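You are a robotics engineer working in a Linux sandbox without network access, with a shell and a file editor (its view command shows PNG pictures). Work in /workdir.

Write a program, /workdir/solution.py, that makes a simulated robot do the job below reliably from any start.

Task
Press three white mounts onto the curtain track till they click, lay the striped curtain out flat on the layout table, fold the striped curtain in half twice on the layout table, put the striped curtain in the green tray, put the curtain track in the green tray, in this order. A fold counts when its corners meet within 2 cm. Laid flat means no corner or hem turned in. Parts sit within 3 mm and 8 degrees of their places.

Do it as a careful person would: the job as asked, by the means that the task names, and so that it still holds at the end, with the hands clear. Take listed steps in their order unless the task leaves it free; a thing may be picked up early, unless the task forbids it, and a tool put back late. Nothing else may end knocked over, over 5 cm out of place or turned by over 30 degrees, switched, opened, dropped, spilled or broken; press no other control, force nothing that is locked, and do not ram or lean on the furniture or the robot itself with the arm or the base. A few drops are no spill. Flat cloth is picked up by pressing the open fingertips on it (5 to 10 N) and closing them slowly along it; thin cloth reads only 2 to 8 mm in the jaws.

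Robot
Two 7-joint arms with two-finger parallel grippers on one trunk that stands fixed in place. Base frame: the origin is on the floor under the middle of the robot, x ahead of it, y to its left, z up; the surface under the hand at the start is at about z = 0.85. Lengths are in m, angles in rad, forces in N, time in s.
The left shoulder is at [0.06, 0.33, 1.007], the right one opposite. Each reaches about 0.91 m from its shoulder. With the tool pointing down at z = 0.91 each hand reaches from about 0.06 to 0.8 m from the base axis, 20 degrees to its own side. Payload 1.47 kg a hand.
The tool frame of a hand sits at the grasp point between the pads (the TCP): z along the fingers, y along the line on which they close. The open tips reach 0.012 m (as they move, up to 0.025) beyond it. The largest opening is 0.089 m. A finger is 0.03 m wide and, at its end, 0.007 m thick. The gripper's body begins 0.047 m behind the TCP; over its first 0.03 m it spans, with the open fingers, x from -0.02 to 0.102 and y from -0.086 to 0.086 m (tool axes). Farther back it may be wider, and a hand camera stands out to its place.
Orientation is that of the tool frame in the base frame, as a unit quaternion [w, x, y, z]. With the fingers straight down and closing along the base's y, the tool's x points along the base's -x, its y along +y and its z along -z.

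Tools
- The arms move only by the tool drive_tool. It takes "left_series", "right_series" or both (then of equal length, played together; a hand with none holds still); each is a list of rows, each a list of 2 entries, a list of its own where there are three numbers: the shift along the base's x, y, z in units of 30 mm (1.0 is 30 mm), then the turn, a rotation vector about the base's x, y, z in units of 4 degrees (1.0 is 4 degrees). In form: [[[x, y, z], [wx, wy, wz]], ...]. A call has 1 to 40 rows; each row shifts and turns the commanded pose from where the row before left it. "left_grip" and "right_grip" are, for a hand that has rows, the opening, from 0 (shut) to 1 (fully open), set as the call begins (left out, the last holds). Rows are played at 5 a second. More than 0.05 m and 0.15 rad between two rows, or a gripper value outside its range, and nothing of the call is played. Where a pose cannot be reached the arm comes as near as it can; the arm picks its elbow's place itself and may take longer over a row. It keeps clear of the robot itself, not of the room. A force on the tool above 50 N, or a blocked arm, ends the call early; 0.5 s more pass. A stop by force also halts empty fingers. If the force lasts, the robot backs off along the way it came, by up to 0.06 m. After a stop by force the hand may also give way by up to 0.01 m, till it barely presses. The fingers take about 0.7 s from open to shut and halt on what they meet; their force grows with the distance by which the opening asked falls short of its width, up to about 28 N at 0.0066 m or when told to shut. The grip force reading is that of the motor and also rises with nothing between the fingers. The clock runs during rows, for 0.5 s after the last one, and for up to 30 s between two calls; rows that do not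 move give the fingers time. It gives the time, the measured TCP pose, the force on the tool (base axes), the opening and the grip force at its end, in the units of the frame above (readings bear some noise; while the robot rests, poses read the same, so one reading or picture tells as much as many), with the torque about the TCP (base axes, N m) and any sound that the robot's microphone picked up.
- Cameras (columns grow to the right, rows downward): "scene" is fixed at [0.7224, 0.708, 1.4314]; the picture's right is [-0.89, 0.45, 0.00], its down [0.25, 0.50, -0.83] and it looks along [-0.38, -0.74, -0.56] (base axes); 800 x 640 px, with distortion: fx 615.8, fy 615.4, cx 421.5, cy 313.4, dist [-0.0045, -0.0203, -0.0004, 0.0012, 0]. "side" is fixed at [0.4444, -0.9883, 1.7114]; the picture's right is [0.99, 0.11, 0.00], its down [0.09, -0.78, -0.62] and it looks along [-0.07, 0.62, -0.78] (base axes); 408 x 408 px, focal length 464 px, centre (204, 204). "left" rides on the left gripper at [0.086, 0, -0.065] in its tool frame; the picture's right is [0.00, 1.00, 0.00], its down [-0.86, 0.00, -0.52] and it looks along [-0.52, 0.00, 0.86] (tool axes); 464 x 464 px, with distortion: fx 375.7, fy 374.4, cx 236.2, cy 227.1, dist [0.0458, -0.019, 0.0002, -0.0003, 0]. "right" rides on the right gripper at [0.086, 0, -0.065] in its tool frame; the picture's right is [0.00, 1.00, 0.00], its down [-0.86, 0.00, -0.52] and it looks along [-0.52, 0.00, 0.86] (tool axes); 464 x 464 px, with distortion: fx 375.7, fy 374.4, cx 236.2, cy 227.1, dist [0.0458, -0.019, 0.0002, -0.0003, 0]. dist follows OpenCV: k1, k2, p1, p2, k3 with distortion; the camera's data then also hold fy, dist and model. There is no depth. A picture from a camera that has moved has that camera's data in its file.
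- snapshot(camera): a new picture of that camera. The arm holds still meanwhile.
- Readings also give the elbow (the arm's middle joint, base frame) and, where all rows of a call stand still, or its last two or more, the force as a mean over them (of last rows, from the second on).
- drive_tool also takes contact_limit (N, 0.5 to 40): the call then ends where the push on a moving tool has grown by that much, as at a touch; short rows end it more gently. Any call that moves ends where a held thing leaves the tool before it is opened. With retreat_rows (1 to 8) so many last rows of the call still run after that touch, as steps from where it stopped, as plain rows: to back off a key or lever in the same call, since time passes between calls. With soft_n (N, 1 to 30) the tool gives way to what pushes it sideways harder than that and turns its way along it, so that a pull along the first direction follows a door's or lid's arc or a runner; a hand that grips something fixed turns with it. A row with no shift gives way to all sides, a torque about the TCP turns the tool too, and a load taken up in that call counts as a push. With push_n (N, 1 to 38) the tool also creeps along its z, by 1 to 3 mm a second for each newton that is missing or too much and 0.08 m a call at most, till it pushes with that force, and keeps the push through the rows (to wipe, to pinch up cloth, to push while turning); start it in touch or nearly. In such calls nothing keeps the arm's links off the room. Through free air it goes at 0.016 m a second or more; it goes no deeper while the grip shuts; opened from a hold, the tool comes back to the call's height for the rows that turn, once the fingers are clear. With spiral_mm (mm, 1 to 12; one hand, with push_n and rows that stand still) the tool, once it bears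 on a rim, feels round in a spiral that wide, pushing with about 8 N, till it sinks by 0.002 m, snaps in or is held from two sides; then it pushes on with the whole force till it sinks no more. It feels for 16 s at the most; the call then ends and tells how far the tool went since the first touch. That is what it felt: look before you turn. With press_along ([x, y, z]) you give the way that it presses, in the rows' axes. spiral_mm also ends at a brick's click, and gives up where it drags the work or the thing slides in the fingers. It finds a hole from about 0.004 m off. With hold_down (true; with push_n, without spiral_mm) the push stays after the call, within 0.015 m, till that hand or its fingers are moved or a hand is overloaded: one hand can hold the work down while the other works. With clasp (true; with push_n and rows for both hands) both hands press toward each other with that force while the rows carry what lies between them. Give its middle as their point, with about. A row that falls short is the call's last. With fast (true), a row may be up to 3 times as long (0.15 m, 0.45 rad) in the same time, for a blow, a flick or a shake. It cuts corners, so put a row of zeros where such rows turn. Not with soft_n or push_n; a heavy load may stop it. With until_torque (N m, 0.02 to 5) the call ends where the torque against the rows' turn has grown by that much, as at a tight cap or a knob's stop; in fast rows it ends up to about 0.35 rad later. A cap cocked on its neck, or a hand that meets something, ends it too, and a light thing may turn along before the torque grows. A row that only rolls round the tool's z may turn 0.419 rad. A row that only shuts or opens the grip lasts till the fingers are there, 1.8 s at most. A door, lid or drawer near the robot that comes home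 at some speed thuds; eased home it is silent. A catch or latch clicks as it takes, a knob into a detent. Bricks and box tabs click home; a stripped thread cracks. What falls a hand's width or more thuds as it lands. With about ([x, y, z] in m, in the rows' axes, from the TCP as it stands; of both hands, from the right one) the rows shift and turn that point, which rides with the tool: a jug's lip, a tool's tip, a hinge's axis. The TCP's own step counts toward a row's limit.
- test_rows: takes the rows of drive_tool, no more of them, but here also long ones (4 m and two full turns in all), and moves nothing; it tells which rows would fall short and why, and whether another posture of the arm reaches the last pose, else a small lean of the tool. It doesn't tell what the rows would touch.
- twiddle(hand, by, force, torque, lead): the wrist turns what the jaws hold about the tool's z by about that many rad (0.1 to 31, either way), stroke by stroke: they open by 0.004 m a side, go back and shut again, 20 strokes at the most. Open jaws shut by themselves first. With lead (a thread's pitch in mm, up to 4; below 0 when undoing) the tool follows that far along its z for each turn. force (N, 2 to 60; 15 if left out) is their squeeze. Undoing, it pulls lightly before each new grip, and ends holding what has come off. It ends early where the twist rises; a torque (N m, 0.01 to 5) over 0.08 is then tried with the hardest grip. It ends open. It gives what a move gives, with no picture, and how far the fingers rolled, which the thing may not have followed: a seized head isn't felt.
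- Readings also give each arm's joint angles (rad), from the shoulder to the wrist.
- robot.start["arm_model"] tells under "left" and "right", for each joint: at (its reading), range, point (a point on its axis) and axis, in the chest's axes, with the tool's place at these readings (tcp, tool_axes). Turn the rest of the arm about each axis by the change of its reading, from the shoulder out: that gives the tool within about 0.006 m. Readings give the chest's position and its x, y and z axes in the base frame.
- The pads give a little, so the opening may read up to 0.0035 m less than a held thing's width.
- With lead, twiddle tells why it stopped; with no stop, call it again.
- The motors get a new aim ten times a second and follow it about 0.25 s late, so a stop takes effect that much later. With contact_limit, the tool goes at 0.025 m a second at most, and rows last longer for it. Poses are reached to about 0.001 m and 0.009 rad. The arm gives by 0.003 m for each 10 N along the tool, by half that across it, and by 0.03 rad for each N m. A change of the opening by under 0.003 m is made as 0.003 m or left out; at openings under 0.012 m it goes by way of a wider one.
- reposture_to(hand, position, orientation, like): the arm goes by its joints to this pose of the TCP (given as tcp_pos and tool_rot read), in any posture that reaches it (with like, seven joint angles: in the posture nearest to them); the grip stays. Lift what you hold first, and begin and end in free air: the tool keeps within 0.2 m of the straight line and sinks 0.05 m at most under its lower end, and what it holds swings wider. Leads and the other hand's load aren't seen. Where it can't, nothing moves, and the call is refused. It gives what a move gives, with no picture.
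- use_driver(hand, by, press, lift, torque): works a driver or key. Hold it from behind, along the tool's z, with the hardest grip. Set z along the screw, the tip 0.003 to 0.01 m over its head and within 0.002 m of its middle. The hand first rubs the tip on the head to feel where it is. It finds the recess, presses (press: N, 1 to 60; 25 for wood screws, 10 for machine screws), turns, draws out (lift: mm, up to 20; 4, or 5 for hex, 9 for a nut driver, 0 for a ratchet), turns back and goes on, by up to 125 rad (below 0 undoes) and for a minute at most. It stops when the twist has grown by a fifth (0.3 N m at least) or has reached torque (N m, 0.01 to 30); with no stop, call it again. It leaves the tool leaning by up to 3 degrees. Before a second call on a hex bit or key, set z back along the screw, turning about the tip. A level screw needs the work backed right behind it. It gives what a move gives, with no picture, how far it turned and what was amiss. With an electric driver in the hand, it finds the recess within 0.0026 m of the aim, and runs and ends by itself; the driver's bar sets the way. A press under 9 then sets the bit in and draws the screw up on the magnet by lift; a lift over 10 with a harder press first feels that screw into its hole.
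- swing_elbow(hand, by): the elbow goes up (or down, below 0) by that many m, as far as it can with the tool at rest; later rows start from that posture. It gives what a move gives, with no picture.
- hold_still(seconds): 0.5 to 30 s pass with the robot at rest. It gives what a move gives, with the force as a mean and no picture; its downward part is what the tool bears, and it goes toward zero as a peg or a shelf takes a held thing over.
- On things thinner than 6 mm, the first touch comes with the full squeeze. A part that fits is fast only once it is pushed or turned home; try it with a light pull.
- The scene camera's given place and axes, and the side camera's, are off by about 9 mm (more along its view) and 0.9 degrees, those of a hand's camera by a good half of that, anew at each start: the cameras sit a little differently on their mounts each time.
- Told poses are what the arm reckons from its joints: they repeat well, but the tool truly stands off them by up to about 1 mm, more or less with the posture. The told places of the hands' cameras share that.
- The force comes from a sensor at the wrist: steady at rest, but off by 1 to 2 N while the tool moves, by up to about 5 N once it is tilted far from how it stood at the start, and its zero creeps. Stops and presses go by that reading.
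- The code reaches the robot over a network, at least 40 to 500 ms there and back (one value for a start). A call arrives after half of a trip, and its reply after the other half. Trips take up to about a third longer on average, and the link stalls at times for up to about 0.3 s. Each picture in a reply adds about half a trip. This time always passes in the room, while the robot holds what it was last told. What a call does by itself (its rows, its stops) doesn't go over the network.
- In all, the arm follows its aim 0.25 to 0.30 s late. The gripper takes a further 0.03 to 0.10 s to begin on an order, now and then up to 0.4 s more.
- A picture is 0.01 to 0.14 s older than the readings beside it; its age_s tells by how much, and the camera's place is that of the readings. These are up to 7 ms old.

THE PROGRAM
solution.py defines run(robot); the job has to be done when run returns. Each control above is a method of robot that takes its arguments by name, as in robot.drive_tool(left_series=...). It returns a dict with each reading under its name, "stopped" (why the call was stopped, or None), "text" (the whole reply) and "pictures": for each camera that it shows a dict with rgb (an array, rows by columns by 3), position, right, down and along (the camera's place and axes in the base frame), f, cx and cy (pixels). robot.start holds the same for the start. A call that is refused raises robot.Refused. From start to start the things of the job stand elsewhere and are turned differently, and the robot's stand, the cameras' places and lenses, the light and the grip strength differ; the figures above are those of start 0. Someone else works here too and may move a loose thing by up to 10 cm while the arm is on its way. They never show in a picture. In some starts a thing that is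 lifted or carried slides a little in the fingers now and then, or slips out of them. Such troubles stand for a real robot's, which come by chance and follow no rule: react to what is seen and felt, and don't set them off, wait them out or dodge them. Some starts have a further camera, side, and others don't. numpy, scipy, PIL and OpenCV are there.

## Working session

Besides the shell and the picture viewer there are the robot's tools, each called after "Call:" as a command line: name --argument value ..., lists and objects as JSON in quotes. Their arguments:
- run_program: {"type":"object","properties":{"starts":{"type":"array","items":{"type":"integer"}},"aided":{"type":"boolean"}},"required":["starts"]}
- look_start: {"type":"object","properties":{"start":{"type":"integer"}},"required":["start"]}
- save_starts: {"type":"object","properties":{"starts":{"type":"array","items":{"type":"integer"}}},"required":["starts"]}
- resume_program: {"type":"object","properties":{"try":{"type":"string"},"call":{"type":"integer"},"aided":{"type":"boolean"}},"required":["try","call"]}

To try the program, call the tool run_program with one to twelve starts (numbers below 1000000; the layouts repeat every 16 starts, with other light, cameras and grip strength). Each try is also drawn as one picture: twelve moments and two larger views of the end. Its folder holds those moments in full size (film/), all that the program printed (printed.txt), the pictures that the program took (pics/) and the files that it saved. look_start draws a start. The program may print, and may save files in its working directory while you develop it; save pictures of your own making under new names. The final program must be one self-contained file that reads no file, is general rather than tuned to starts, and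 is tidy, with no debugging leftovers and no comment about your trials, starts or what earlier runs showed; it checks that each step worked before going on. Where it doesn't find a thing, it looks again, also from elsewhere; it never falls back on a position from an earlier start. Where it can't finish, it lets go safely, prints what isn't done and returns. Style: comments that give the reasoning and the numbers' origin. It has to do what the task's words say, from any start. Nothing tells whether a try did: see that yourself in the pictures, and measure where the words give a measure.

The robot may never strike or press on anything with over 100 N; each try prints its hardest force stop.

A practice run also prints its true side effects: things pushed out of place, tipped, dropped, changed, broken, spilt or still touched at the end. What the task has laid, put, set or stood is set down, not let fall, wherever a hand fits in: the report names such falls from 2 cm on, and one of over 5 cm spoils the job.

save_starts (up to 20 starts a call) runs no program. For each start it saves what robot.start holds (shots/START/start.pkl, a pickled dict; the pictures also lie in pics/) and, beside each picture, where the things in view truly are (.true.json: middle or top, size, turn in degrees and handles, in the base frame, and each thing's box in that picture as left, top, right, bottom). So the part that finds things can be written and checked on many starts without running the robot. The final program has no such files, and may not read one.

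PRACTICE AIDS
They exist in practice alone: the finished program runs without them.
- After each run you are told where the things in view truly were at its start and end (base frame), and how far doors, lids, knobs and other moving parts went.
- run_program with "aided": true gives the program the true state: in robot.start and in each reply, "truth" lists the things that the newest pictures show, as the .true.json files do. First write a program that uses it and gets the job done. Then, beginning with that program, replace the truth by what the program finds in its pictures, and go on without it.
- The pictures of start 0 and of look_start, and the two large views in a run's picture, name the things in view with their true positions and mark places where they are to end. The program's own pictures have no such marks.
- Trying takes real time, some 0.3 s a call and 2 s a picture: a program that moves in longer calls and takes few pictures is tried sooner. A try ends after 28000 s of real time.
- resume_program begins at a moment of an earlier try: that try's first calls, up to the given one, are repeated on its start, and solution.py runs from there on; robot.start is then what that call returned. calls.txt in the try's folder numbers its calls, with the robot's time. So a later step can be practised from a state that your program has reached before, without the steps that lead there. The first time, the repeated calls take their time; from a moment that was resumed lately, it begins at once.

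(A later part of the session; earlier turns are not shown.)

Call:
run_program --starts '[56,57,58,59,60,61,62,63,64,65,66,67]' --aided true

```text
start 56: the program ran to its end; ended at 278 s after 162 calls; force stops 0; side effects: kit mount1 is still touched; kit mount2 is still touched; kit curtain is still touched; picture: runs/074_start56/film.png
truly, at the start (base frame, m): curtain track middle [0.549, 0.208, 0.86], turned -5.0 degrees; track mount middle [0.752, 0.315, 0.861], turned 127.0 degrees; track mount middle [0.633, 0.29, 0.861], turned -108.0 degrees; track mount middle [0.592, 0.111, 0.861], turned -16.0 degrees; striped curtain middle [0.42, 0.405, 0.865], its own corners [[0.398, 0.516, 0.851], [0.312, 0.409, 0.858], [0.529, 0.345, 0.851], [0.506, 0.499, 0.851]], 29% lying open; layout table top [0.49, 0.0, 0.85], turned -90.0 degrees; green tray top [0.435, -0.38, 0.854], turned -90.0 degrees
truly, at the end (base frame, m): curtain track middle [0.7, -0.409, 0.86], turned -90.0 degrees; track mount middle [0.752, 0.315, 0.861], turned 127.0 degrees; track mount middle [0.139, 0.084, 0.751], turned -80.0 degrees; track mount middle [0.11, 0.041, 0.751], turned -63.0 degrees; striped curtain middle [0.439, -0.391, 0.891], its own corners [[0.346, -0.323, 0.858], [0.342, -0.343, 0.86], [0.342, -0.329, 0.855], [0.348, -0.322, 0.855]], 15% lying open; layout table top [0.49, 0.0, 0.85], turned -90.0 degrees; green tray top [0.435, -0.38, 0.854], turned -90.0 degrees; kit tray middle [0.435, -0.38, 0.867], turned -90.0 degrees; lining carpet piece middle [0.502, -0.682, 0.851], its own corners [[0.38, -0.557, 0.854], [0.375, -0.795, 0.851], [0.616, -0.802, 0.852], [0.621, -0.563, 0.851]], 100% lying open; van curtain middle [0.43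, 0.749, 0.851], its own corners [[0.267, 0.959, 0.851], [0.267, 0.555, 0.851], [0.585, 0.547, 0.851], [0.584, 0.949, 0.851]], 100% lying open
t115; 1 0.085 0 0.003 0.1 dluF1 [13, 6] ; F2 19 [[-6,-15],[-3,-5],[3,2]]; t255; late

start 57: the program ran to its end; ended at 275 s after 150 calls; force stops 0; side effects: kit mount2 is still touched; kit curtain is still touched; picture: runs/074_start57/film.png
truly, at the start (base frame, m): curtain track middle [0.569, 0.241, 0.86], turned 2.0 degrees; track mount middle [0.608, 0.463, 0.861], turned 69.0 degrees; track mount middle [0.654, 0.336, 0.861], turned -9.0 degrees; track mount middle [0.622, -0.045, 0.861], turned -124.0 degrees; striped curtain middle [0.33, 0.374, 0.871], its own corners [[0.318, 0.487, 0.851], [0.221, 0.371, 0.851], [0.447, 0.327, 0.851], [0.392, 0.444, 0.851]], 23% lying open; layout table top [0.44, 0.0, 0.85], turned -90.0 degrees; green tray top [0.385, -0.38, 0.854], turned -90.0 degrees; kit tray middle [0.385, -0.38, 0.867], turned -90.0 degrees
truly, at the end (base frame, m): curtain track middle [0.639, -0.398, 0.86], turned 89.0 degrees; track mount middle [0.608, 0.463, 0.861], turned 69.0 degrees; track mount middle [0.654, 0.336, 0.861], turned -9.0 degrees; track mount middle [0.134, -0.1, 0.751], turned -100.0 degrees; striped curtain middle [0.327, 0.006, 0.852], its own corners [[0.228, -0.153, 0.853], [0.227, -0.151, 0.851], [0.232, 0.165, 0.855], [0.228, 0.159, 0.857]], 49% lying open; layout table top [0.44, 0.0, 0.85], turned -90.0 degrees; green tray top [0.385, -0.38, 0.854], turned -90.0 degrees; kit tray middle [0.385, -0.38, 0.867], turned -90.0 degrees; fabric swatch middle [0.85, 0.062, 0.852], its own corners [[0.75, 0.111, 0.851], [0.751, 0.111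, 0.854], [0.95, 0.106, 0.853], [0.949, 0.108, 0.851]], 52% lying open
t56; 1 0.06 0 0.003 0.1 dluslsluF1 [3, 8] ; late

start 58: the program ran to its end; ended at 241 s after 144 calls; force stops 0; side effects: none; picture: runs/074_start58/film.png
truly, at the start (base frame, m): curtain track middle [0.658, -0.145, 0.86], turned -166.0 degrees; track mount middle [0.698, 0.057, 0.861], turned -150.0 degrees; track mount middle [0.616, 0.248, 0.861], turned 143.0 degrees; track mount middle [0.574, -0.012, 0.861], turned -86.0 degrees; striped curtain middle [0.457, 0.256, 0.868], its own corners [[0.441, 0.374, 0.851], [0.349, 0.249, 0.851], [0.572, 0.192, 0.851], [0.522, 0.348, 0.851]], 26% lying open; layout table top [0.54, -0.1, 0.85], turned -90.0 degrees; green tray top [0.485, -0.48, 0.854], turned -90.0 degrees
truly, at the end (base frame, m): curtain track middle [0.74, -0.408, 0.86], turned -90.0 degrees; track mount middle [0.193, 0.101, 0.079], turned 172.0 degrees; track mount middle [0.192, 0.1, 0.057], turned 148.0 degrees; track mount middle [0.193, -0.1, 0.057], turned -101.0 degrees; striped curtain middle [0.494, -0.505, 0.857], its own corners [[0.411, -0.412, 0.856], [0.4, -0.432, 0.856], [0.409, -0.408, 0.855], [0.413, -0.407, 0.855]], 26% lying open; layout table top [0.54, -0.1, 0.85], turned -90.0 degrees; green tray top [0.485, -0.48, 0.854], turned -90.0 degrees; van curtain middle [0.48, 0.649, 0.851], its own corners [[0.317, 0.859, 0.851], [0.317, 0.455, 0.851], [0.635, 0.447, 0.851], [0.634, 0.849, 0.851]], 100% lying open
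t82; 0 0.085 0 0.003 0.1 dluF1 [8, 7] ; F2 21 [[14,-9],[4,-5],[-4,2]]; t208; w0.0 tray 28 [[-11,-20],[-2,4],[2,5]]; t240

start 59: the program ran to its end; ended at 249 s after 155 calls; force stops 0; side effects: none; picture: runs/074_start59/film.png
truly, at the start (base frame, m): curtain track middle [0.751, -0.066, 0.86], turned 63.0 degrees; track mount middle [0.614, 0.13, 0.861], turned 98.0 degrees; track mount middle [0.503, -0.06, 0.861], turned -24.0 degrees; track mount middle [0.663, 0.184, 0.861], turned 134.0 degrees; striped curtain middle [0.47, 0.255, 0.865], its own corners [[0.448, 0.366, 0.851], [0.362, 0.259, 0.858], [0.579, 0.195, 0.851], [0.556, 0.349, 0.851]], 29% lying open; layout table top [0.54, -0.15, 0.85], turned -90.0 degrees; green tray top [0.485, -0.53, 0.854], turned -90.0 degrees
truly, at the end (base frame, m): curtain track middle [0.742, -0.414, 0.86], turned -79.0 degrees; track mount middle [0.223, -0.028, 0.057], turned 113.0 degrees; track mount middle [0.191, -0.1, 0.057], turned -39.0 degrees; track mount middle [0.192, 0.098, 0.057], turned 131.0 degrees; striped curtain middle [0.481, -0.544, 0.857], its own corners [[0.385, -0.458, 0.86], [0.38, -0.488, 0.86], [0.379, -0.468, 0.855], [0.387, -0.454, 0.856]], 26% lying open; layout table top [0.54, -0.15, 0.85], turned -90.0 degrees; green tray top [0.485, -0.53, 0.854], turned -90.0 degrees; van curtain middle [0.48, 0.599, 0.851], its own corners [[0.317, 0.809, 0.851], [0.317, 0.405, 0.851], [0.635, 0.397, 0.851], [0.634, 0.799, 0.851]], 100% lying open
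t78; 1 0.085 0.3 0 0.1 dluF1 [12, 7] ; F2 19 [[-8,-14],[-7,-5],[1,3]]; t219; w0.0 tray 34 [[-5,-30],[-6,-10],[2,4]]; t248

start 60: the program ran to its end; ended at 276 s after 140 calls; force stops 0; side effects: kit mount0 is still touched; kit mount1 is still touched; kit curtain is still touched; picture: runs/074_start60/film.png
truly, at the start (base frame, m): curtain track middle [0.624, -0.045, 0.86], turned 172.0 degrees; track mount middle [0.581, 0.025, 0.861], turned 45.0 degrees; track mount middle [0.701, -0.223, 0.861], turned -124.0 degrees; track mount middle [0.68, 0.247, 0.861], turned -20.0 degrees; striped curtain middle [0.37, 0.205, 0.865], its own corners [[0.348, 0.316, 0.851], [0.262, 0.209, 0.858], [0.479, 0.145, 0.851], [0.456, 0.299, 0.851]], 29% lying open; layout table top [0.44, -0.2, 0.85], turned -90.0 degrees; green tray top [0.385, -0.58, 0.854], turned -90.0 degrees
truly, at the end (base frame, m): curtain track middle [0.63, -0.409, 0.86], turned 102.0 degrees; track mount middle [0.136, 0.108, 0.751], turned 88.0 degrees; track mount middle [0.12, -0.142, 0.751], turned 107.0 degrees; track mount middle [0.4, 0.382, 0.171], turned 63.0 degrees; striped curtain middle [0.371, -0.258, 0.889], its own corners [[0.281, -0.19, 0.854], [0.275, -0.208, 0.853], [0.277, -0.197, 0.851], [0.285, -0.188, 0.852]], 16% lying open; layout table top [0.44, -0.2, 0.85], turned -90.0 degrees; green tray top [0.385, -0.58, 0.854], turned -90.0 degrees; van curtain middle [0.38, 0.549, 0.851], its own corners [[0.217, 0.759, 0.851], [0.217, 0.355, 0.851], [0.535, 0.347, 0.851], [0.534, 0.749, 0.851]], 100% lying open; kit tray middle [0.385, -0.58, 0.867], turned -90.0 degrees
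t103; 1 0.06 0.3 0 0.1 dluF1 [13, 9] ; F2 20 [[-7,-14],[-4,-6],[4,3]]; t253; late

start 61: the program ran to its end; ended at 225 s after 137 calls; force stops 0; side effects: kit mount1 is still touched; picture: runs/074_start61/film.png
truly, at the start (base frame, m): curtain track middle [0.63, -0.111, 0.86], turned 27.0 degrees; track mount middle [0.654, 0.393, 0.861], turned -122.0 degrees; track mount middle [0.686, 0.185, 0.861], turned 41.0 degrees; track mount middle [0.76, 0.304, 0.861], turned -19.0 degrees; striped curtain middle [0.378, 0.294, 0.868], its own corners [[0.379, 0.395, 0.851], [0.265, 0.29, 0.851], [0.478, 0.177, 0.851], [0.447, 0.368, 0.851]], 25% lying open; layout table top [0.49, -0.1, 0.85], turned -90.0 degrees; green tray top [0.435, -0.48, 0.854], turned -90.0 degrees
truly, at the end (base frame, m): curtain track middle [0.701, -0.411, 0.86], turned 90.0 degrees; track mount middle [0.654, 0.393, 0.861], turned -122.0 degrees; track mount middle [0.142, 0.1, 0.751], turned 42.0 degrees; track mount middle [0.76, 0.304, 0.861], turned -19.0 degrees; striped curtain middle [0.438, -0.486, 0.857], its own corners [[0.36, -0.388, 0.856], [0.349, -0.428, 0.859], [0.34, -0.398, 0.855], [0.354, -0.386, 0.855]], 27% lying open; layout table top [0.49, -0.1, 0.85], turned -90.0 degrees; green tray top [0.435, -0.48, 0.854], turned -90.0 degrees; van curtain middle [0.43, 0.649, 0.851], its own corners [[0.267, 0.859, 0.851], [0.267, 0.455, 0.851], [0.585, 0.447, 0.851], [0.584, 0.849, 0.851]], 100% lying open
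t60; 0 0.085 0.3 0 0.1 dluF1 [15, 6] ; F2 19 [[15,-7],[8,-18],[-1,-7]]; t194; w0.0 tray 42 [[-11,-40],[-20,-10],[-6,2]]; t224

start 62: the program ran to its end; ended at 254 s after 140 calls; force stops 0; side effects: kit mount0 on the floor; picture: runs/074_start62/film.png
truly, at the start (base frame, m): curtain track middle [0.514, 0.087, 0.86], turned 142.0 degrees; track mount middle [0.774, 0.117, 0.861], turned -28.0 degrees; track mount middle [0.689, 0.384, 0.861], turned 57.0 degrees; track mount middle [0.637, -0.196, 0.861], turned -41.0 degrees; striped curtain middle [0.47, 0.355, 0.865], its own corners [[0.448, 0.466, 0.851], [0.362, 0.359, 0.858], [0.579, 0.295, 0.851], [0.556, 0.449, 0.851]], 29% lying open; layout table top [0.54, -0.05, 0.85], turned -90.0 degrees; green tray top [0.485, -0.43, 0.854], turned -90.0 degrees
truly, at the end (base frame, m): curtain track middle [0.741, -0.41, 0.86], turned 91.0 degrees; track mount middle [0.8, 0.056, 0.012], turned 3.0 degrees; track mount middle [0.689, 0.384, 0.861], turned 57.0 degrees; track mount middle [0.191, -0.098, 0.057], turned -41.0 degrees; striped curtain middle [0.491, -0.473, 0.859], its own corners [[0.405, -0.382, 0.858], [0.414, -0.389, 0.861], [0.397, -0.387, 0.855], [0.405, -0.38, 0.855]], 24% lying open; layout table top [0.54, -0.05, 0.85], turned -90.0 degrees; green tray top [0.485, -0.43, 0.854], turned -90.0 degrees; van curtain middle [0.48, 0.699, 0.851], its own corners [[0.317, 0.909, 0.851], [0.317, 0.505, 0.851], [0.635, 0.497, 0.851], [0.634, 0.899, 0.851]], 100% lying open
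t76; 1 0.085 0 0.003 0.125 dluF1 [14, 6] ; F2 20 [[-7,-15],[-6,-4],[1,3]]; t224; w0.0 tray 18 [[9,-7],[-8,-5],[0,2]]; t253

start 63: the program ran to its end; ended at 250 s after 145 calls; force stops 0; side effects: kit mount0 is still touched; kit mount2 is still touched; picture: runs/074_start63/film.png
truly, at the start (base frame, m): curtain track middle [0.63, 0.068, 0.86], turned -92.0 degrees; track mount middle [0.695, 0.218, 0.861], turned -51.0 degrees; track mount middle [0.566, 0.225, 0.861], turned 143.0 degrees; track mount middle [0.678, -0.032, 0.861], turned 105.0 degrees; striped curtain middle [0.42, 0.405, 0.865], its own corners [[0.398, 0.516, 0.851], [0.312, 0.409, 0.858], [0.529, 0.345, 0.851], [0.506, 0.499, 0.851]], 29% lying open; layout table top [0.49, 0.0, 0.85], turned -90.0 degrees; green tray top [0.435, -0.38, 0.854], turned -90.0 degrees; kit tray middle [0.435, -0.38, 0.867], turned -90.0 degrees; lining carpet piece middle [0.502, -0.682, 0.851], its own corners [[0.38, -0.557, 0.854], [0.375, -0.795, 0.851], [0.616, -0.802, 0.852], [0.621, -0.563, 0.851]], 100% lying open
truly, at the end (base frame, m): curtain track middle [0.701, -0.411, 0.86], turned -90.0 degrees; track mount middle [0.143, 0.1, 0.751], turned -39.0 degrees; track mount middle [0.141, 0.1, 0.773], turned 143.0 degrees; track mount middle [0.136, -0.058, 0.751], turned -104.0 degrees; striped curtain middle [0.442, -0.382, 0.864], its own corners [[0.35, -0.303, 0.862], [0.365, -0.327, 0.869], [0.36, -0.33, 0.855], [0.35, -0.305, 0.855]], 19% lying open; layout table top [0.49, 0.0, 0.85], turned -90.0 degrees; green tray top [0.435, -0.38, 0.854], turned -90.0 degrees; van curtain middle [0.43, 0.749, 0.851], its own corners [[0.267, 0.959, 0.851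], [0.267, 0.555, 0.851], [0.585, 0.547, 0.851], [0.584, 0.949, 0.851]], 100% lying open
t82; 1 0.06 0 0.003 0.125 dluF1 [11, 4] ; F2 24 [[-1,-15],[-16,-16],[-5,-2]]; t222; w0.0 tray 30 [[15,-24],[10,-27],[0,-2]]; t249

start 64: the program ran to its end; ended at 276 s after 143 calls; force stops 0; side effects: kit mount1 is still touched; kit mount2 is still touched; picture: runs/074_start64/film.png
truly, at the start (base frame, m): curtain track middle [0.461, -0.178, 0.86], turned -17.0 degrees; track mount middle [0.642, 0.292, 0.861], turned -148.0 degrees; track mount middle [0.693, -0.101, 0.861], turned -2.0 degrees; track mount middle [0.687, 0.17, 0.861], turned -55.0 degrees; striped curtain middle [0.343, 0.159, 0.866], its own corners [[0.33, 0.263, 0.851], [0.237, 0.146, 0.857], [0.45, 0.076, 0.851], [0.456, 0.247, 0.851]], 25% lying open; layout table top [0.44, -0.2, 0.85], turned -90.0 degrees; green tray top [0.385, -0.58, 0.854], turned -90.0 degrees
truly, at the end (base frame, m): curtain track middle [0.63, -0.409, 0.86], turned -78.0 degrees; track mount middle [0.13, 0.1, 0.773], turned -138.0 degrees; track mount middle [0.13, -0.1, 0.751], turned 15.0 degrees; track mount middle [0.129, 0.101, 0.751], turned -47.0 degrees; striped curtain middle [0.393, -0.628, 0.86], its own corners [[0.315, -0.53, 0.856], [0.309, -0.545, 0.857], [0.317, -0.53, 0.855], [0.319, -0.528, 0.856]], 24% lying open; layout table top [0.44, -0.2, 0.85], turned -90.0 degrees; green tray top [0.385, -0.58, 0.854], turned -90.0 degrees; van curtain middle [0.38, 0.549, 0.851], its own corners [[0.217, 0.759, 0.851], [0.217, 0.355, 0.851], [0.535, 0.347, 0.851], [0.534, 0.749, 0.851]], 100% lying open
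t99; 0 0.085 0 0.003 0.125 dluF1 [12, 6] ; F2 19 [[14,-7],[6,0],[-2,4]]; t239; w0.0 tray 19 [[-6,-15],[2,0],[4,2]]; late

start 65: the program ran to its end; ended at 270 s after 152 calls; force stops 0; side effects: kit mount2 on the floor; kit mount0 is still touched; picture: runs/074_start65/film.png
truly, at the start (base frame, m): curtain track middle [0.598, 0.0, 0.86], turned -118.0 degrees; track mount middle [0.696, 0.197, 0.861], turned -83.0 degrees; track mount middle [0.638, 0.317, 0.861], turned 95.0 degrees; track mount middle [0.628, 0.263, 0.861], turned -121.0 degrees; striped curtain middle [0.42, 0.329, 0.865], its own corners [[0.405, 0.436, 0.851], [0.309, 0.327, 0.851], [0.538, 0.25, 0.851], [0.475, 0.412, 0.854]], 27% lying open; layout table top [0.49, -0.05, 0.85], turned -90.0 degrees; green tray top [0.435, -0.43, 0.854], turned -90.0 degrees
truly, at the end (base frame, m): curtain track middle [0.7, -0.411, 0.86], turned -90.0 degrees; track mount middle [0.149, 0.087, 0.751], turned -114.0 degrees; track mount middle [0.634, 0.302, 0.861], turned 131.0 degrees; track mount middle [0.187, 0.403, 0.011], turned 153.0 degrees; striped curtain middle [0.44, -0.475, 0.861], its own corners [[0.368, -0.372, 0.859], [0.356, -0.389, 0.855], [0.367, -0.372, 0.855], [0.373, -0.372, 0.856]], 23% lying open; layout table top [0.49, -0.05, 0.85], turned -90.0 degrees; green tray top [0.435, -0.43, 0.854], turned -90.0 degrees; van curtain middle [0.43, 0.699, 0.851], its own corners [[0.267, 0.909, 0.851], [0.267, 0.505, 0.851], [0.585, 0.497, 0.851], [0.584, 0.899, 0.851]], 100% lying open
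t103; 1 0.085 0.3 0 0.125 dluF1 [13, 8] ; F2 19 [[-8,-14],[-5,-3],[3,2]]; t240; w0.0 tray 24 [[-12,-17],[-1,0],[5,0]]; t269

start 66: the program ran to its end; ended at 272 s after 164 calls; force stops 0; side effects: kit mount0 is still touched; kit mount1 is still touched; kit mount2 is still touched; picture: runs/074_start66/film.png
truly, at the start (base frame, m): curtain track middle [0.623, -0.159, 0.86], turned 87.0 degrees; track mount middle [0.613, 0.039, 0.861], turned 8.0 degrees; track mount middle [0.697, -0.12, 0.861], turned -12.0 degrees; track mount middle [0.51, 0.138, 0.861], turned -68.0 degrees; striped curtain middle [0.315, 0.329, 0.869], its own corners [[0.294, 0.44, 0.851], [0.204, 0.316, 0.852], [0.415, 0.228, 0.851], [0.408, 0.413, 0.851]], 24% lying open; layout table top [0.44, -0.05, 0.85], turned -90.0 degrees; green tray top [0.385, -0.43, 0.854], turned -90.0 degrees; kit tray middle [0.385, -0.43, 0.867], turned -90.0 degrees
truly, at the end (base frame, m): curtain track middle [0.641, -0.408, 0.86], turned 90.0 degrees; track mount middle [0.131, 0.091, 0.751], turned 36.0 degrees; track mount middle [0.12, -0.099, 0.751], turned -22.0 degrees; track mount middle [0.151, 0.077, 0.751], turned -93.0 degrees; striped curtain middle [0.394, -0.475, 0.863], its own corners [[0.343, -0.362, 0.857], [0.33, -0.371, 0.855], [0.34, -0.37, 0.855], [0.349, -0.361, 0.858]], 23% lying open; layout table top [0.44, -0.05, 0.85], turned -90.0 degrees; green tray top [0.385, -0.43, 0.854], turned -90.0 degrees; van curtain middle [0.38, 0.699, 0.851], its own corners [[0.217, 0.909, 0.851], [0.217, 0.505, 0.851], [0.535, 0.497, 0.851], [0.534, 0.899, 0.851]], 100% lying open
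t85; 1 0.06 0.3 0 0.125 dluF1 [8, 5] ; uF2 20 [[-6,-13],[-3,-4],[2,6]]; t243; w0.0 tray 21 [[-13,-9],[-3,-8],[6,1]]; t271

start 67: the program ran to its end; ended at 276 s after 153 calls; force stops 0; side effects: kit mount0 on the floor; kit curtain is still touched; picture: runs/074_start67/film.png
truly, at the start (base frame, m): curtain track middle [0.748, -0.176, 0.86], turned -77.0 degrees; track mount middle [0.738, 0.171, 0.861], turned -24.0 degrees; track mount middle [0.525, -0.139, 0.861], turned 91.0 degrees; track mount middle [0.64, -0.133, 0.861], turned 108.0 degrees; striped curtain middle [0.504, 0.218, 0.866], its own corners [[0.503, 0.311, 0.851], [0.395, 0.213, 0.851], [0.615, 0.116, 0.851], [0.593, 0.3, 0.851]], 25% lying open; layout table top [0.54, -0.15, 0.85], turned -90.0 degrees; green tray top [0.485, -0.53, 0.854], turned -90.0 degrees
truly, at the end (base frame, m): curtain track middle [0.741, -0.407, 0.86], turned -79.0 degrees; track mount middle [0.033, 0.65, 0.011], turned -20.0 degrees; track mount middle [0.157, -0.156, 0.057], turned 135.0 degrees; track mount middle [0.171, -0.134, 0.057], turned 174.0 degrees; striped curtain middle [0.504, -0.011, 0.852], its own corners [[0.692, 0.153, 0.851], [0.314, 0.15, 0.853], [0.311, -0.183, 0.851], [0.697, -0.176, 0.851]], 93% lying open; layout table top [0.54, -0.15, 0.85], turned -90.0 degrees; green tray top [0.485, -0.53, 0.854], turned -90.0 degrees; kit tray middle [0.485, -0.53, 0.867], turned -90.0 degrees; fabric swatch middle [0.95, 0.152, 0.852], its own corners [[0.85, 0.201, 0.851], [0.851, 0.201, 0.854], [1.05, 0.196, 0.853], [1.049, 0.198, 0.851]], 52% lying open
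t79; 0 0.085 0.3 0 0.125 dluslululate
```

```bash
cd /workdir/dev; python3 f6.py 074 | cut -c1-190; python3 f7.py 074 | cut -c1-150
```

```text
074.56 1 0.085 0 0.003 0.1        F1 10 [-1,-13] 23 [1,-4] w [[2.7,3.1]] hang z [19,2,-2] end x [-6,-3,3] y [-15,-5,2] max 19
074.58 0 0.085 0 0.003 0.1        F1 10 [-2,-8] 23 [-1,-2] w [[3.5,2.9]] hang z [17,2,-4] end x [14,4,-4] y [-9,-5,2] max 21
074.59 1 0.085 0.3 0 0.1          F1 10 [-3,-12] 23 [-1,-7] w [[3.9,3.1]] hang z [17,-1,-3] end x [-8,-7,1] y [-14,-5,3] max 19
074.60 1 0.06 0.3 0 0.1           F1 10 [-1,-13] 23 [1,-9] w [[2.5,2.8]] hang z [17,1,-2] end x [-7,-4,4] y [-14,-6,3] max 20
074.61 0 0.085 0.3 0 0.1          F1 10 [-8,-13] 23 [-2,-6] w [[3.1,3.1]] hang z [15,-2,-3] end x [15,8,-1] y [-7,-18,-7] max 19
074.62 1 0.085 0 0.003 0.125      F1 10 [-3,-13] 23 [1,-5] w [[2.7,3.6]] hang z [18,1,-3] end x [-7,-6,1] y [-15,-4,3] max 20
074.63 1 0.06 0 0.003 0.125       F1 10 [9,-6] 23 [-1,0] w [[3.2,3.2]] hang z [18,13,2] end x [-1,-16,-5] y [-15,-16,-2] max 24
074.64 0 0.085 0 0.003 0.125      F1 10 [-2,-12] 23 [1,-6] w [[3.6,3.2]] hang z [15,-1,-3] end x [14,6,-2] y [-7,0,4] max 19
074.65 1 0.085 0.3 0 0.125        F1 10 [0,-13] 23 [0,-5] w [[2.7,3.5]] hang z [18,0,-1] end x [-8,-5,3] y [-14,-3,2] max 19
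074.66 1 0.06 0.3 0 0.125         F1 10 [-4,-11] 23 [3,-3] w [[4.4,3.1]] hang z [16,-2,-6] end x [-6,-3,2] y [-13,-4,6] max 20
074.56 near [1, 2] len [406,415] wid [329,332] gamma -0.016 crease -0.003 off -3.7 w [2,2] far-near L [1,13] R [-1,4]
074.57 near [3, 0] len [409,411] wid [328,324] gamma 0.009 crease -0.005 off -1.5 w [2,2] far-near L [5,7] R [-1,2]
074.58 near [1, 2] len [401,412] wid [328,328] gamma -0.006 crease -0.008 off -1.8 w [2,2] far-near L [2,8] R [1,2]
074.59 near [1, 2] len [401,413] wid [329,330] gamma -0.020 crease -0.007 off -2.1 w [2,2] far-near L [3,12] R [1,7]
074.60 near [1, 2] len [401,410] wid [328,330] gamma -0.023 crease -0.004 off 2.8 w [2,2] far-near L [1,13] R [-1,9]
074.61 near [1, 2] len [392,413] wid [327,319] gamma 0.018 crease -0.017 off 4.8 w [2,2] far-near L [8,13] R [2,6]
074.62 near [1, 2] len [396,414] wid [325,332] gamma -0.013 crease -0.023 off -0.1 w [2,2] far-near L [3,13] R [-1,5]
074.63 near [1, 2] len [395,415] wid [327,330] gamma -0.031 crease -0.008 off -3.3 w [2,2] far-near L [-9,6] R [1,0]
074.64 near [1, 2] len [399,410] wid [329,329] gamma -0.018 crease -0.013 off -2.6 w [2,2] far-near L [2,12] R [-1,6]
074.65 near [1, 2] len [405,411] wid [326,333] gamma -0.019 crease -0.004 off 1.4 w [2,2] far-near L [0,13] R [0,5]
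074.66 near [1, 2] len [402,410] wid [328,328] gamma -0.007 crease -0.012 off 0.5 w [2,2] far-near L [2,8] R [-4,4]
mean [-0.011 -0.01  -0.506  7.636  2.     0.636  6.182] sd [0.014 0.006 2.547 2.441 4.285 2.112 1.585]
yshift [-65.981 -26.84    0.612   6.93 ] res 2.0
xdiff [197.649 -41.2     0.206   3.976] res 3.0
xmean [108.789 -13.882   0.131   1.818] res 1.3
ydiff [  3.227 -56.607  -0.125   5.61 ] res 1.5
```

```bash
cd /workdir; wc -l prog/*.py; cat prog/10_base.py prog/20_pictures.py
```

```text
  154 prog/10_base.py
  190 prog/20_pictures.py
  253 prog/30_parts.py
  194 prog/40_cloth.py
  162 prog/50_arms.py
  390 prog/60_track.py
  438 prog/70_curtain.py
   30 prog/80_run.py
 1811 total
"""Fit three mounts to a curtain track, lay out and fold a curtain, and put both in the tray.

All looking is done with the two hand cameras, which are first calibrated on the grain of the
table. Every step is a loop of look, act, look again, so whatever slips or is moved is simply
found anew. Sizes of things were measured in the pictures; those of the robot are from its data.
"""
import math
from dataclasses import dataclass, replace
from itertools import permutations, product

import cv2
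import numpy as np
from scipy.optimize import least_squares
from scipy.spatial.transform import Rotation

PI = math.pi
HANDS = ('left', 'right')
SIDE = {'left': 1, 'right': -1}
OTHER = {'left': 'right', 'right': 'left'}
SHOULDER = {'left': np.array([0.06, 0.33, 1.007]), 'right': np.array([0.06, -0.33, 1.007])}
OPEN = 0.089                        # widest opening of the jaws
TIP = 0.025                         # fingertips beyond the TCP with the jaws nearly shut
FINGER = 0.03                       # width of a finger
TABLE = 0.85

MOUNT_HEIGHT, MOUNT_HEAD, MOUNT_NECK = 0.022, 0.026, 0.017
ON_SIDE = 1.27                      # tilt of a mount that rests on the rims of head and foot
TRACK_LENGTH, TRACK_WIDTH, TRACK_TOP = 0.312, 0.018, TABLE + 0.012
STUD_PITCH, STUD_HEIGHT, STUD_WIDTH = 0.115, 0.008, 0.0055
CLOTH_LONG, CLOTH_SHORT = 0.40, 0.32    # the white tape runs along a long edge
STRIPE_PITCH = 0.0373                   # ten stripes, set evenly about the middle
TRAY_SIZE, TRAY_RIM, TRAY_FLOOR = (0.37, 0.28), TABLE + 0.035, TABLE + 0.004


class GiveUp(Exception):
    """A step could not be done, even after trying again."""


# ---------------------------------------------------------------------------------- geometry

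def wrap(angle):
    return (angle + PI) % (2 * PI) - PI


def unit(angle):
    return np.array([math.cos(angle), math.sin(angle)])


def heading(v):
    return math.atan2(v[1], v[0])


def norm(v):
    return np.linalg.norm(v, axis=-1)


def normal(v):
    """The level vector turned a quarter turn to the left."""
    return np.array([-v[1], v[0]])


def grid(xs, ys):
    return [np.array([x, y]) for x in xs for y in ys]


def at_height(xy, z):
    xy = np.asarray(xy, float)[..., :2]
    return np.concatenate([xy, np.full(xy.shape[:-1] + (1,), z)], -1)


@dataclass
class Pose:
    """A tool pose. At yaw 0 the fingers point down and the camera is on the robot's side; the
    tool is then tilted so that the fingers point along `lean`, whose length is the angle."""
    p: np.ndarray
    yaw: float
    lean: np.ndarray = (0.0, 0.0)

    def __post_init__(self):
        self.p, self.lean = np.array(self.p, float), np.array(self.lean, float)

    def axes(self):
        tilt = Rotation.from_rotvec([self.lean[1], -self.lean[0], 0])
        return (tilt * Rotation.from_rotvec([0, 0, self.yaw])).as_matrix() @ np.diag([-1., 1., -1.])

    def toward(self, other, t):
        return Pose(self.p + t * (other.p - self.p), self.yaw + t * (other.yaw - self.yaw),
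                    self.lean + t * (other.lean - self.lean))

    def at(self, p):
        return replace(self, p=p)

    def z(self, z):
        return self.at(at_height(self.p, z))

    def shifted(self, xy):
        return self.at(self.p + at_height(xy, 0))

    def up(self, dz):
        return self.z(self.p[2] + dz)

    def drawn_back(self, distance):
        """Moved back along the fingers."""
        return self.at(self.p - distance * self.axes()[:, 2])


def azimuth(hand, p):
    return heading(np.asarray(p)[:2] - SHOULDER[hand][:2])


def legal(hand, pose):
    """The same pose with its yaw in the one turn that the last joint allows. That turn begins
    at the arm's azimuth; crossing its end would swing the elbow down onto the table."""
    start = azimuth(hand, pose.p)
    return replace(pose, yaw=start + SIDE[hand] * ((SIDE[hand] * (pose.yaw - start)) % (2 * PI)))


def yaw_room(hand, pose):
    """How far the last joint is from its limit, in rad."""
    return abs(wrap(pose.yaw - azimuth(hand, pose.p)))


def reach_room(hand, pose):
    """Reach to spare, in m. By the arm model the wrist centre lies 0.247 behind the TCP and
    0.076 toward the shoulder, and gets at most 0.649 from the shoulder."""
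    along = pose.axes()[:, 2]
    wrist = pose.p - 0.247 * along - SHOULDER[hand]
    outward = wrist - along * (wrist @ along)
    return 0.649 - norm(wrist - 0.076 * outward / norm(outward))


def pitched(point, yaw, pitch, depth):
    """The pose, tilted about the closing line, that has `point` that deep beyond the TCP."""
    return Pose(point, yaw, pitch * unit(yaw)).drawn_back(depth)


def tilted(pose, lean):
    """The pose given that lean about its fingertips."""
    return replace(pose.drawn_back(-TIP), lean=lean).drawn_back(TIP)


def within_reach(hand, pose):
    """The pose with its fingers pointing just so far outward that the arm gets there."""
    for slant in np.arange(0, 0.6, 0.05):
        reaching = tilted(pose, slant * unit(azimuth(hand, pose.p)))
        if reach_room(hand, reaching) > 0.012:
            break
    return reaching


def feasible(hand, *poses):
    return all(reach_room(hand, p) > 0.008 and yaw_room(hand, p) > 0.45 for p in poses)


# ---------------------------------------------------------------------------------- pictures

class Picture:
    """A hand camera's picture, with its geometry and its colours relative to the table's wood.

    Colour is kept as log(R/G) and log(G/B): these hardly change in shadow, and taking off the
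    wood's own values removes the camera's colour cast.
    """

    def __init__(self, data, tool, opening, error=np.zeros(6)):
        self.told = np.array(data['position'], float), np.array(
            [data['right'], data['down'], data['along']], float).T
        self.lens = np.array([[data['f'], 0, data['cx']],
                              [0, data.get('fy', data['f']), data['cy']], [0, 0, 1]], float)
        self.dist = np.array(data.get('dist', [0] * 5), float)
        self.tool, self.opening = tool, opening
        self.correct(error)
        rgb = cv2.GaussianBlur(np.asarray(data['rgb'], np.float32), (0, 0), 0.7) + 4
        self.light = np.log(rgb.mean(2))
        red, yellow = np.log(rgb[..., 0] / rgb[..., 1]), np.log(rgb[..., 1] / rgb[..., 2])
        # Wood reads about (0.22, 0.35) and fills most of any view; home in on its own value.
        wood = np.array([0.22, 0.35])
        for spread in (0.2, 0.12, 0.08):
            near = (abs(red - wood[0]) < spread) & (abs(yellow - wood[1]) < 1.4 * spread)
            if near.any():
                wood = np.median(red[near]), np.median(yellow[near])
        self.red, self.yellow = red - np.float32(wood[0]), yellow - np.float32(wood[1])
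        self.light -= np.median(self.light[near] if near.any() else self.light)

    def correct(self, error):
        """Apply the camera's mounting error: a shift and a turn in its own axes."""
        position, axes = self.told
        self.position = position + axes @ error[:3]
        self.axes = axes @ Rotation.from_rotvec(error[3:]).as_matrix()

    def pixel(self, points):
        q = (np.asarray(points, float) - self.position) @ self.axes
        depth = np.maximum(q[..., 2], 1e-3)
        x, y = q[..., 0] / depth, q[..., 1] / depth
        k1, k2, p1, p2, k3 = self.dist
        r2 = np.minimum(x * x + y * y, 1.5)     # the lens model only holds inside the picture
        gain = 1 + r2 * (k1 + r2 * (k2 + r2 * k3))
        u = x * gain + 2 * p1 * x * y + p2 * (r2 + 2 * x * x)
        v = y * gain + p1 * (r2 + 2 * y * y) + 2 * p2 * x * y
        return np.stack([u, v], -1) * np.diag(self.lens)[:2] + self.lens[:2, 2]

    def point(self, pixels, z):
        """Where the rays of these pixels (n by 2) meet the level z."""
        flat = cv2.undistortPoints(np.asarray(pixels, float)[:, None], self.lens, self.dist)[:, 0]
        rays = at_height(flat, 1.0) @ self.axes.T
        return (self.position + rays * (z - self.position[2]) / rays[:, 2:])[:, :2]

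    def clear(self):
        """1 where the view is not hidden by the hand's own fingers and their links."""
        mask = np.ones(self.light.shape, np.uint8)
        half, tip = self.opening / 2, TIP + 0.001 - 1.64 * self.opening ** 2
        for side in (-1, 1):
            hull = [[x, side * y, z] for x in (-0.016, 0.016) for y, z in (
                (half - 0.001, tip), (half + 0.009, tip), (half - 0.001, -0.05),
                (half + 0.018, tip - 0.03), (half + 0.045, -0.05))]
            outline = self.pixel(self.tool.p + np.array(hull) @ self.tool.axes().T)
            cv2.fillConvexPoly(mask, cv2.convexHull(outline.round().astype(np.int32)), 0)
        return mask


class Plan:
    """Pictures redrawn from straight above on the level z, in a grid that is turned by `turn`
    about `origin`. Each cell comes from the picture that sees it most steeply."""

    def __init__(self, pictures, z, cell, origin, half_size, turn=0.0):
        self.cell, self.origin = cell, np.asarray(origin, float)[:2]
        self.frame = np.array([unit(turn), normal(unit(turn))])
        self.middle = np.round(np.broadcast_to(half_size, 2) / cell).astype(int)
        shape = tuple(2 * self.middle + 1)
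        self.xy = self.place(np.stack(np.indices(shape), -1))
        self.light, self.red, self.yellow = np.zeros((3,) + shape, np.float32)
        best = np.full(shape, np.inf)
        for picture in pictures:
            uv = picture.pixel(at_height(self.xy, z)).astype(np.float32)
            warp = lambda image: cv2.remap(image, uv[..., 0], uv[..., 1], cv2.INTER_LINEAR)
            off = norm(self.xy - picture.position[:2])
            use = (warp(picture.clear().astype(np.float32)) > 0.99) & (off < best)
            best[use] = off[use]
            for name in ('light', 'red', 'yellow'):
                getattr(self, name)[use] = warp(getattr(picture, name))[use]
        self.seen = np.isfinite(best)
        # White, grey and black read about (-0.17, -0.27): `pale` is 1 there and 0 on wood.
        self.pale = -(self.red + self.yellow) / 0.44
        self.wood = self.seen & (abs(self.red) < 0.11) & (abs(self.pale) < 0.55) \
            & (self.light > -1.1)
        self.grey = np.clip((self.pale - 0.3) / 0.4, 0, 1) * self.seen \
            * (self.pale < 2) * (self.red > -0.42) * (self.red < 0.05)

    def place(self, index):
        return self.origin + (np.asarray(index) - self.middle) * self.cell @ self.frame

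    def index(self, xy):
        return (np.asarray(xy)[..., :2] - self.origin) @ self.frame.T / self.cell + self.middle

    def sample(self, image, xy):
        index = self.index(xy).astype(np.float32)
        rows = index.reshape(-1, index.shape[-2] if index.ndim > 1 else 1, 2)
        values = cv2.remap(image.astype(np.float32), rows[..., 1], rows[..., 0], cv2.INTER_LINEAR)
        return values.reshape(index.shape[:-1])

    def morph(self, mask, operation, diameter):
        size = int(round(diameter / self.cell)) | 1
        disc = cv2.getStructuringElement(cv2.MORPH_ELLIPSE, (size, size))
        return cv2.morphologyEx(mask.astype(np.uint8), operation, disc) > 0

    def opened(self, mask, diameter):
        return self.morph(mask, cv2.MORPH_OPEN, diameter)

    def closed(self, mask, diameter):
        return self.morph(mask, cv2.MORPH_CLOSE, diameter)

    def distance(self, mask):
        """Distance from each cell to the mask, in m."""
        return cv2.distanceTransform((~mask).astype(np.uint8), cv2.DIST_L2, 5) * self.cell

    def blurred(self, image, sigma):
        return cv2.GaussianBlur(image.astype(np.float32), (0, 0), sigma / self.cell)


def peak(scores):
    """The index of the highest score, to a fraction of a cell, and that score."""
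    top = np.unravel_index(scores.argmax(), scores.shape)
    index = np.array(top, float)
    for axis, i in enumerate(top):
        if 0 < i < scores.shape[axis] - 1:
            low, mid, high = (scores[top[:axis] + (i + k,) + top[axis + 1:]] for k in (-1, 0, 1))
            index[axis] += 0.5 * (low - high) / min(low - 2 * mid + high, -1e-9)
    return index, scores[top]


def largest(mask):
    count, labels, stats, _ = cv2.connectedComponentsWithStats(mask.astype(np.uint8))
    return labels == 1 + np.argmax(stats[1:, cv2.CC_STAT_AREA]) if count > 1 else mask


def match_grain(pictures, search):
    """Spots of the table's grain seen in two pictures: (i, j, pixels in i, pixels in j)."""
    half, plans = 16, []       # patches of 33 mm hold a knot or two
    for picture in pictures:
        plan = Plan([picture], TABLE, 0.001, (0.52, 0.05), (0.33, 0.5))
        grain = plan.blurred(plan.light, 0.001) - plan.blurred(plan.light, 0.004)
        flat = plan.distance(plan.opened(~plan.wood, 0.005)) > 0.022
        plans.append((grain, flat))
    reach, matches = half + search, []
    inner = np.zeros_like(flat)
    inner[reach:-reach, reach:-reach] = True
    for i, (grain, flat) in enumerate(plans):
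        for j, (other, other_flat) in enumerate(plans[:i]):
            spots = cv2.goodFeaturesToTrack(grain, 40, 0.01, 15, blockSize=7,
                                            mask=(flat & other_flat & inner).astype(np.uint8))
            pairs = []
            for col, row in [] if spots is None else spots[:, 0].astype(int):
                cut = lambda image, n: image[row - n:row + n + 1, col - n:col + n + 1]
                shift, score = peak(cv2.matchTemplate(cut(other, reach), cut(grain, half),
                                                      cv2.TM_CCOEFF_NORMED))
                if score > 0.7 and abs(shift - search).max() < search:
                    pairs.append([[row, col], [row, col] + shift - search])
            if len(pairs) > 2:
                spots = at_height(plan.place(pairs), TABLE)
                matches.append((i, j, pictures[i].pixel(spots[:, 0]),
                                pictures[j].pixel(spots[:, 1])))
    return matches


def camera_errors(shots):
    """Mounting errors of the hand cameras that make all (hand, picture) agree about the table."""
    pictures = [picture for _, picture in shots]
    spread = np.tile([0.005] * 3 + [0.009] * 3, 2)      # as the robot's data give it

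    def misfit(errors):
        for hand, picture in shots:
            picture.correct(errors.reshape(2, 6)[HANDS.index(hand)])
        gaps = [(pictures[i].point(a, TABLE) - pictures[j].point(b, TABLE)).ravel() / 0.0005
                for i, j, a, b in matches]
        return np.concatenate(gaps + [errors / spread])

    errors = np.zeros(12)
    for search in (28, 5):                              # mm: first wide, then fine
        matches = match_grain(pictures, search)
        for loss in ('soft_l1', 'cauchy'):
            errors = least_squares(misfit, errors, loss=loss, x_scale=spread).x
        misfit(errors)
    return dict(zip(HANDS, errors.reshape(2, 6)))
```

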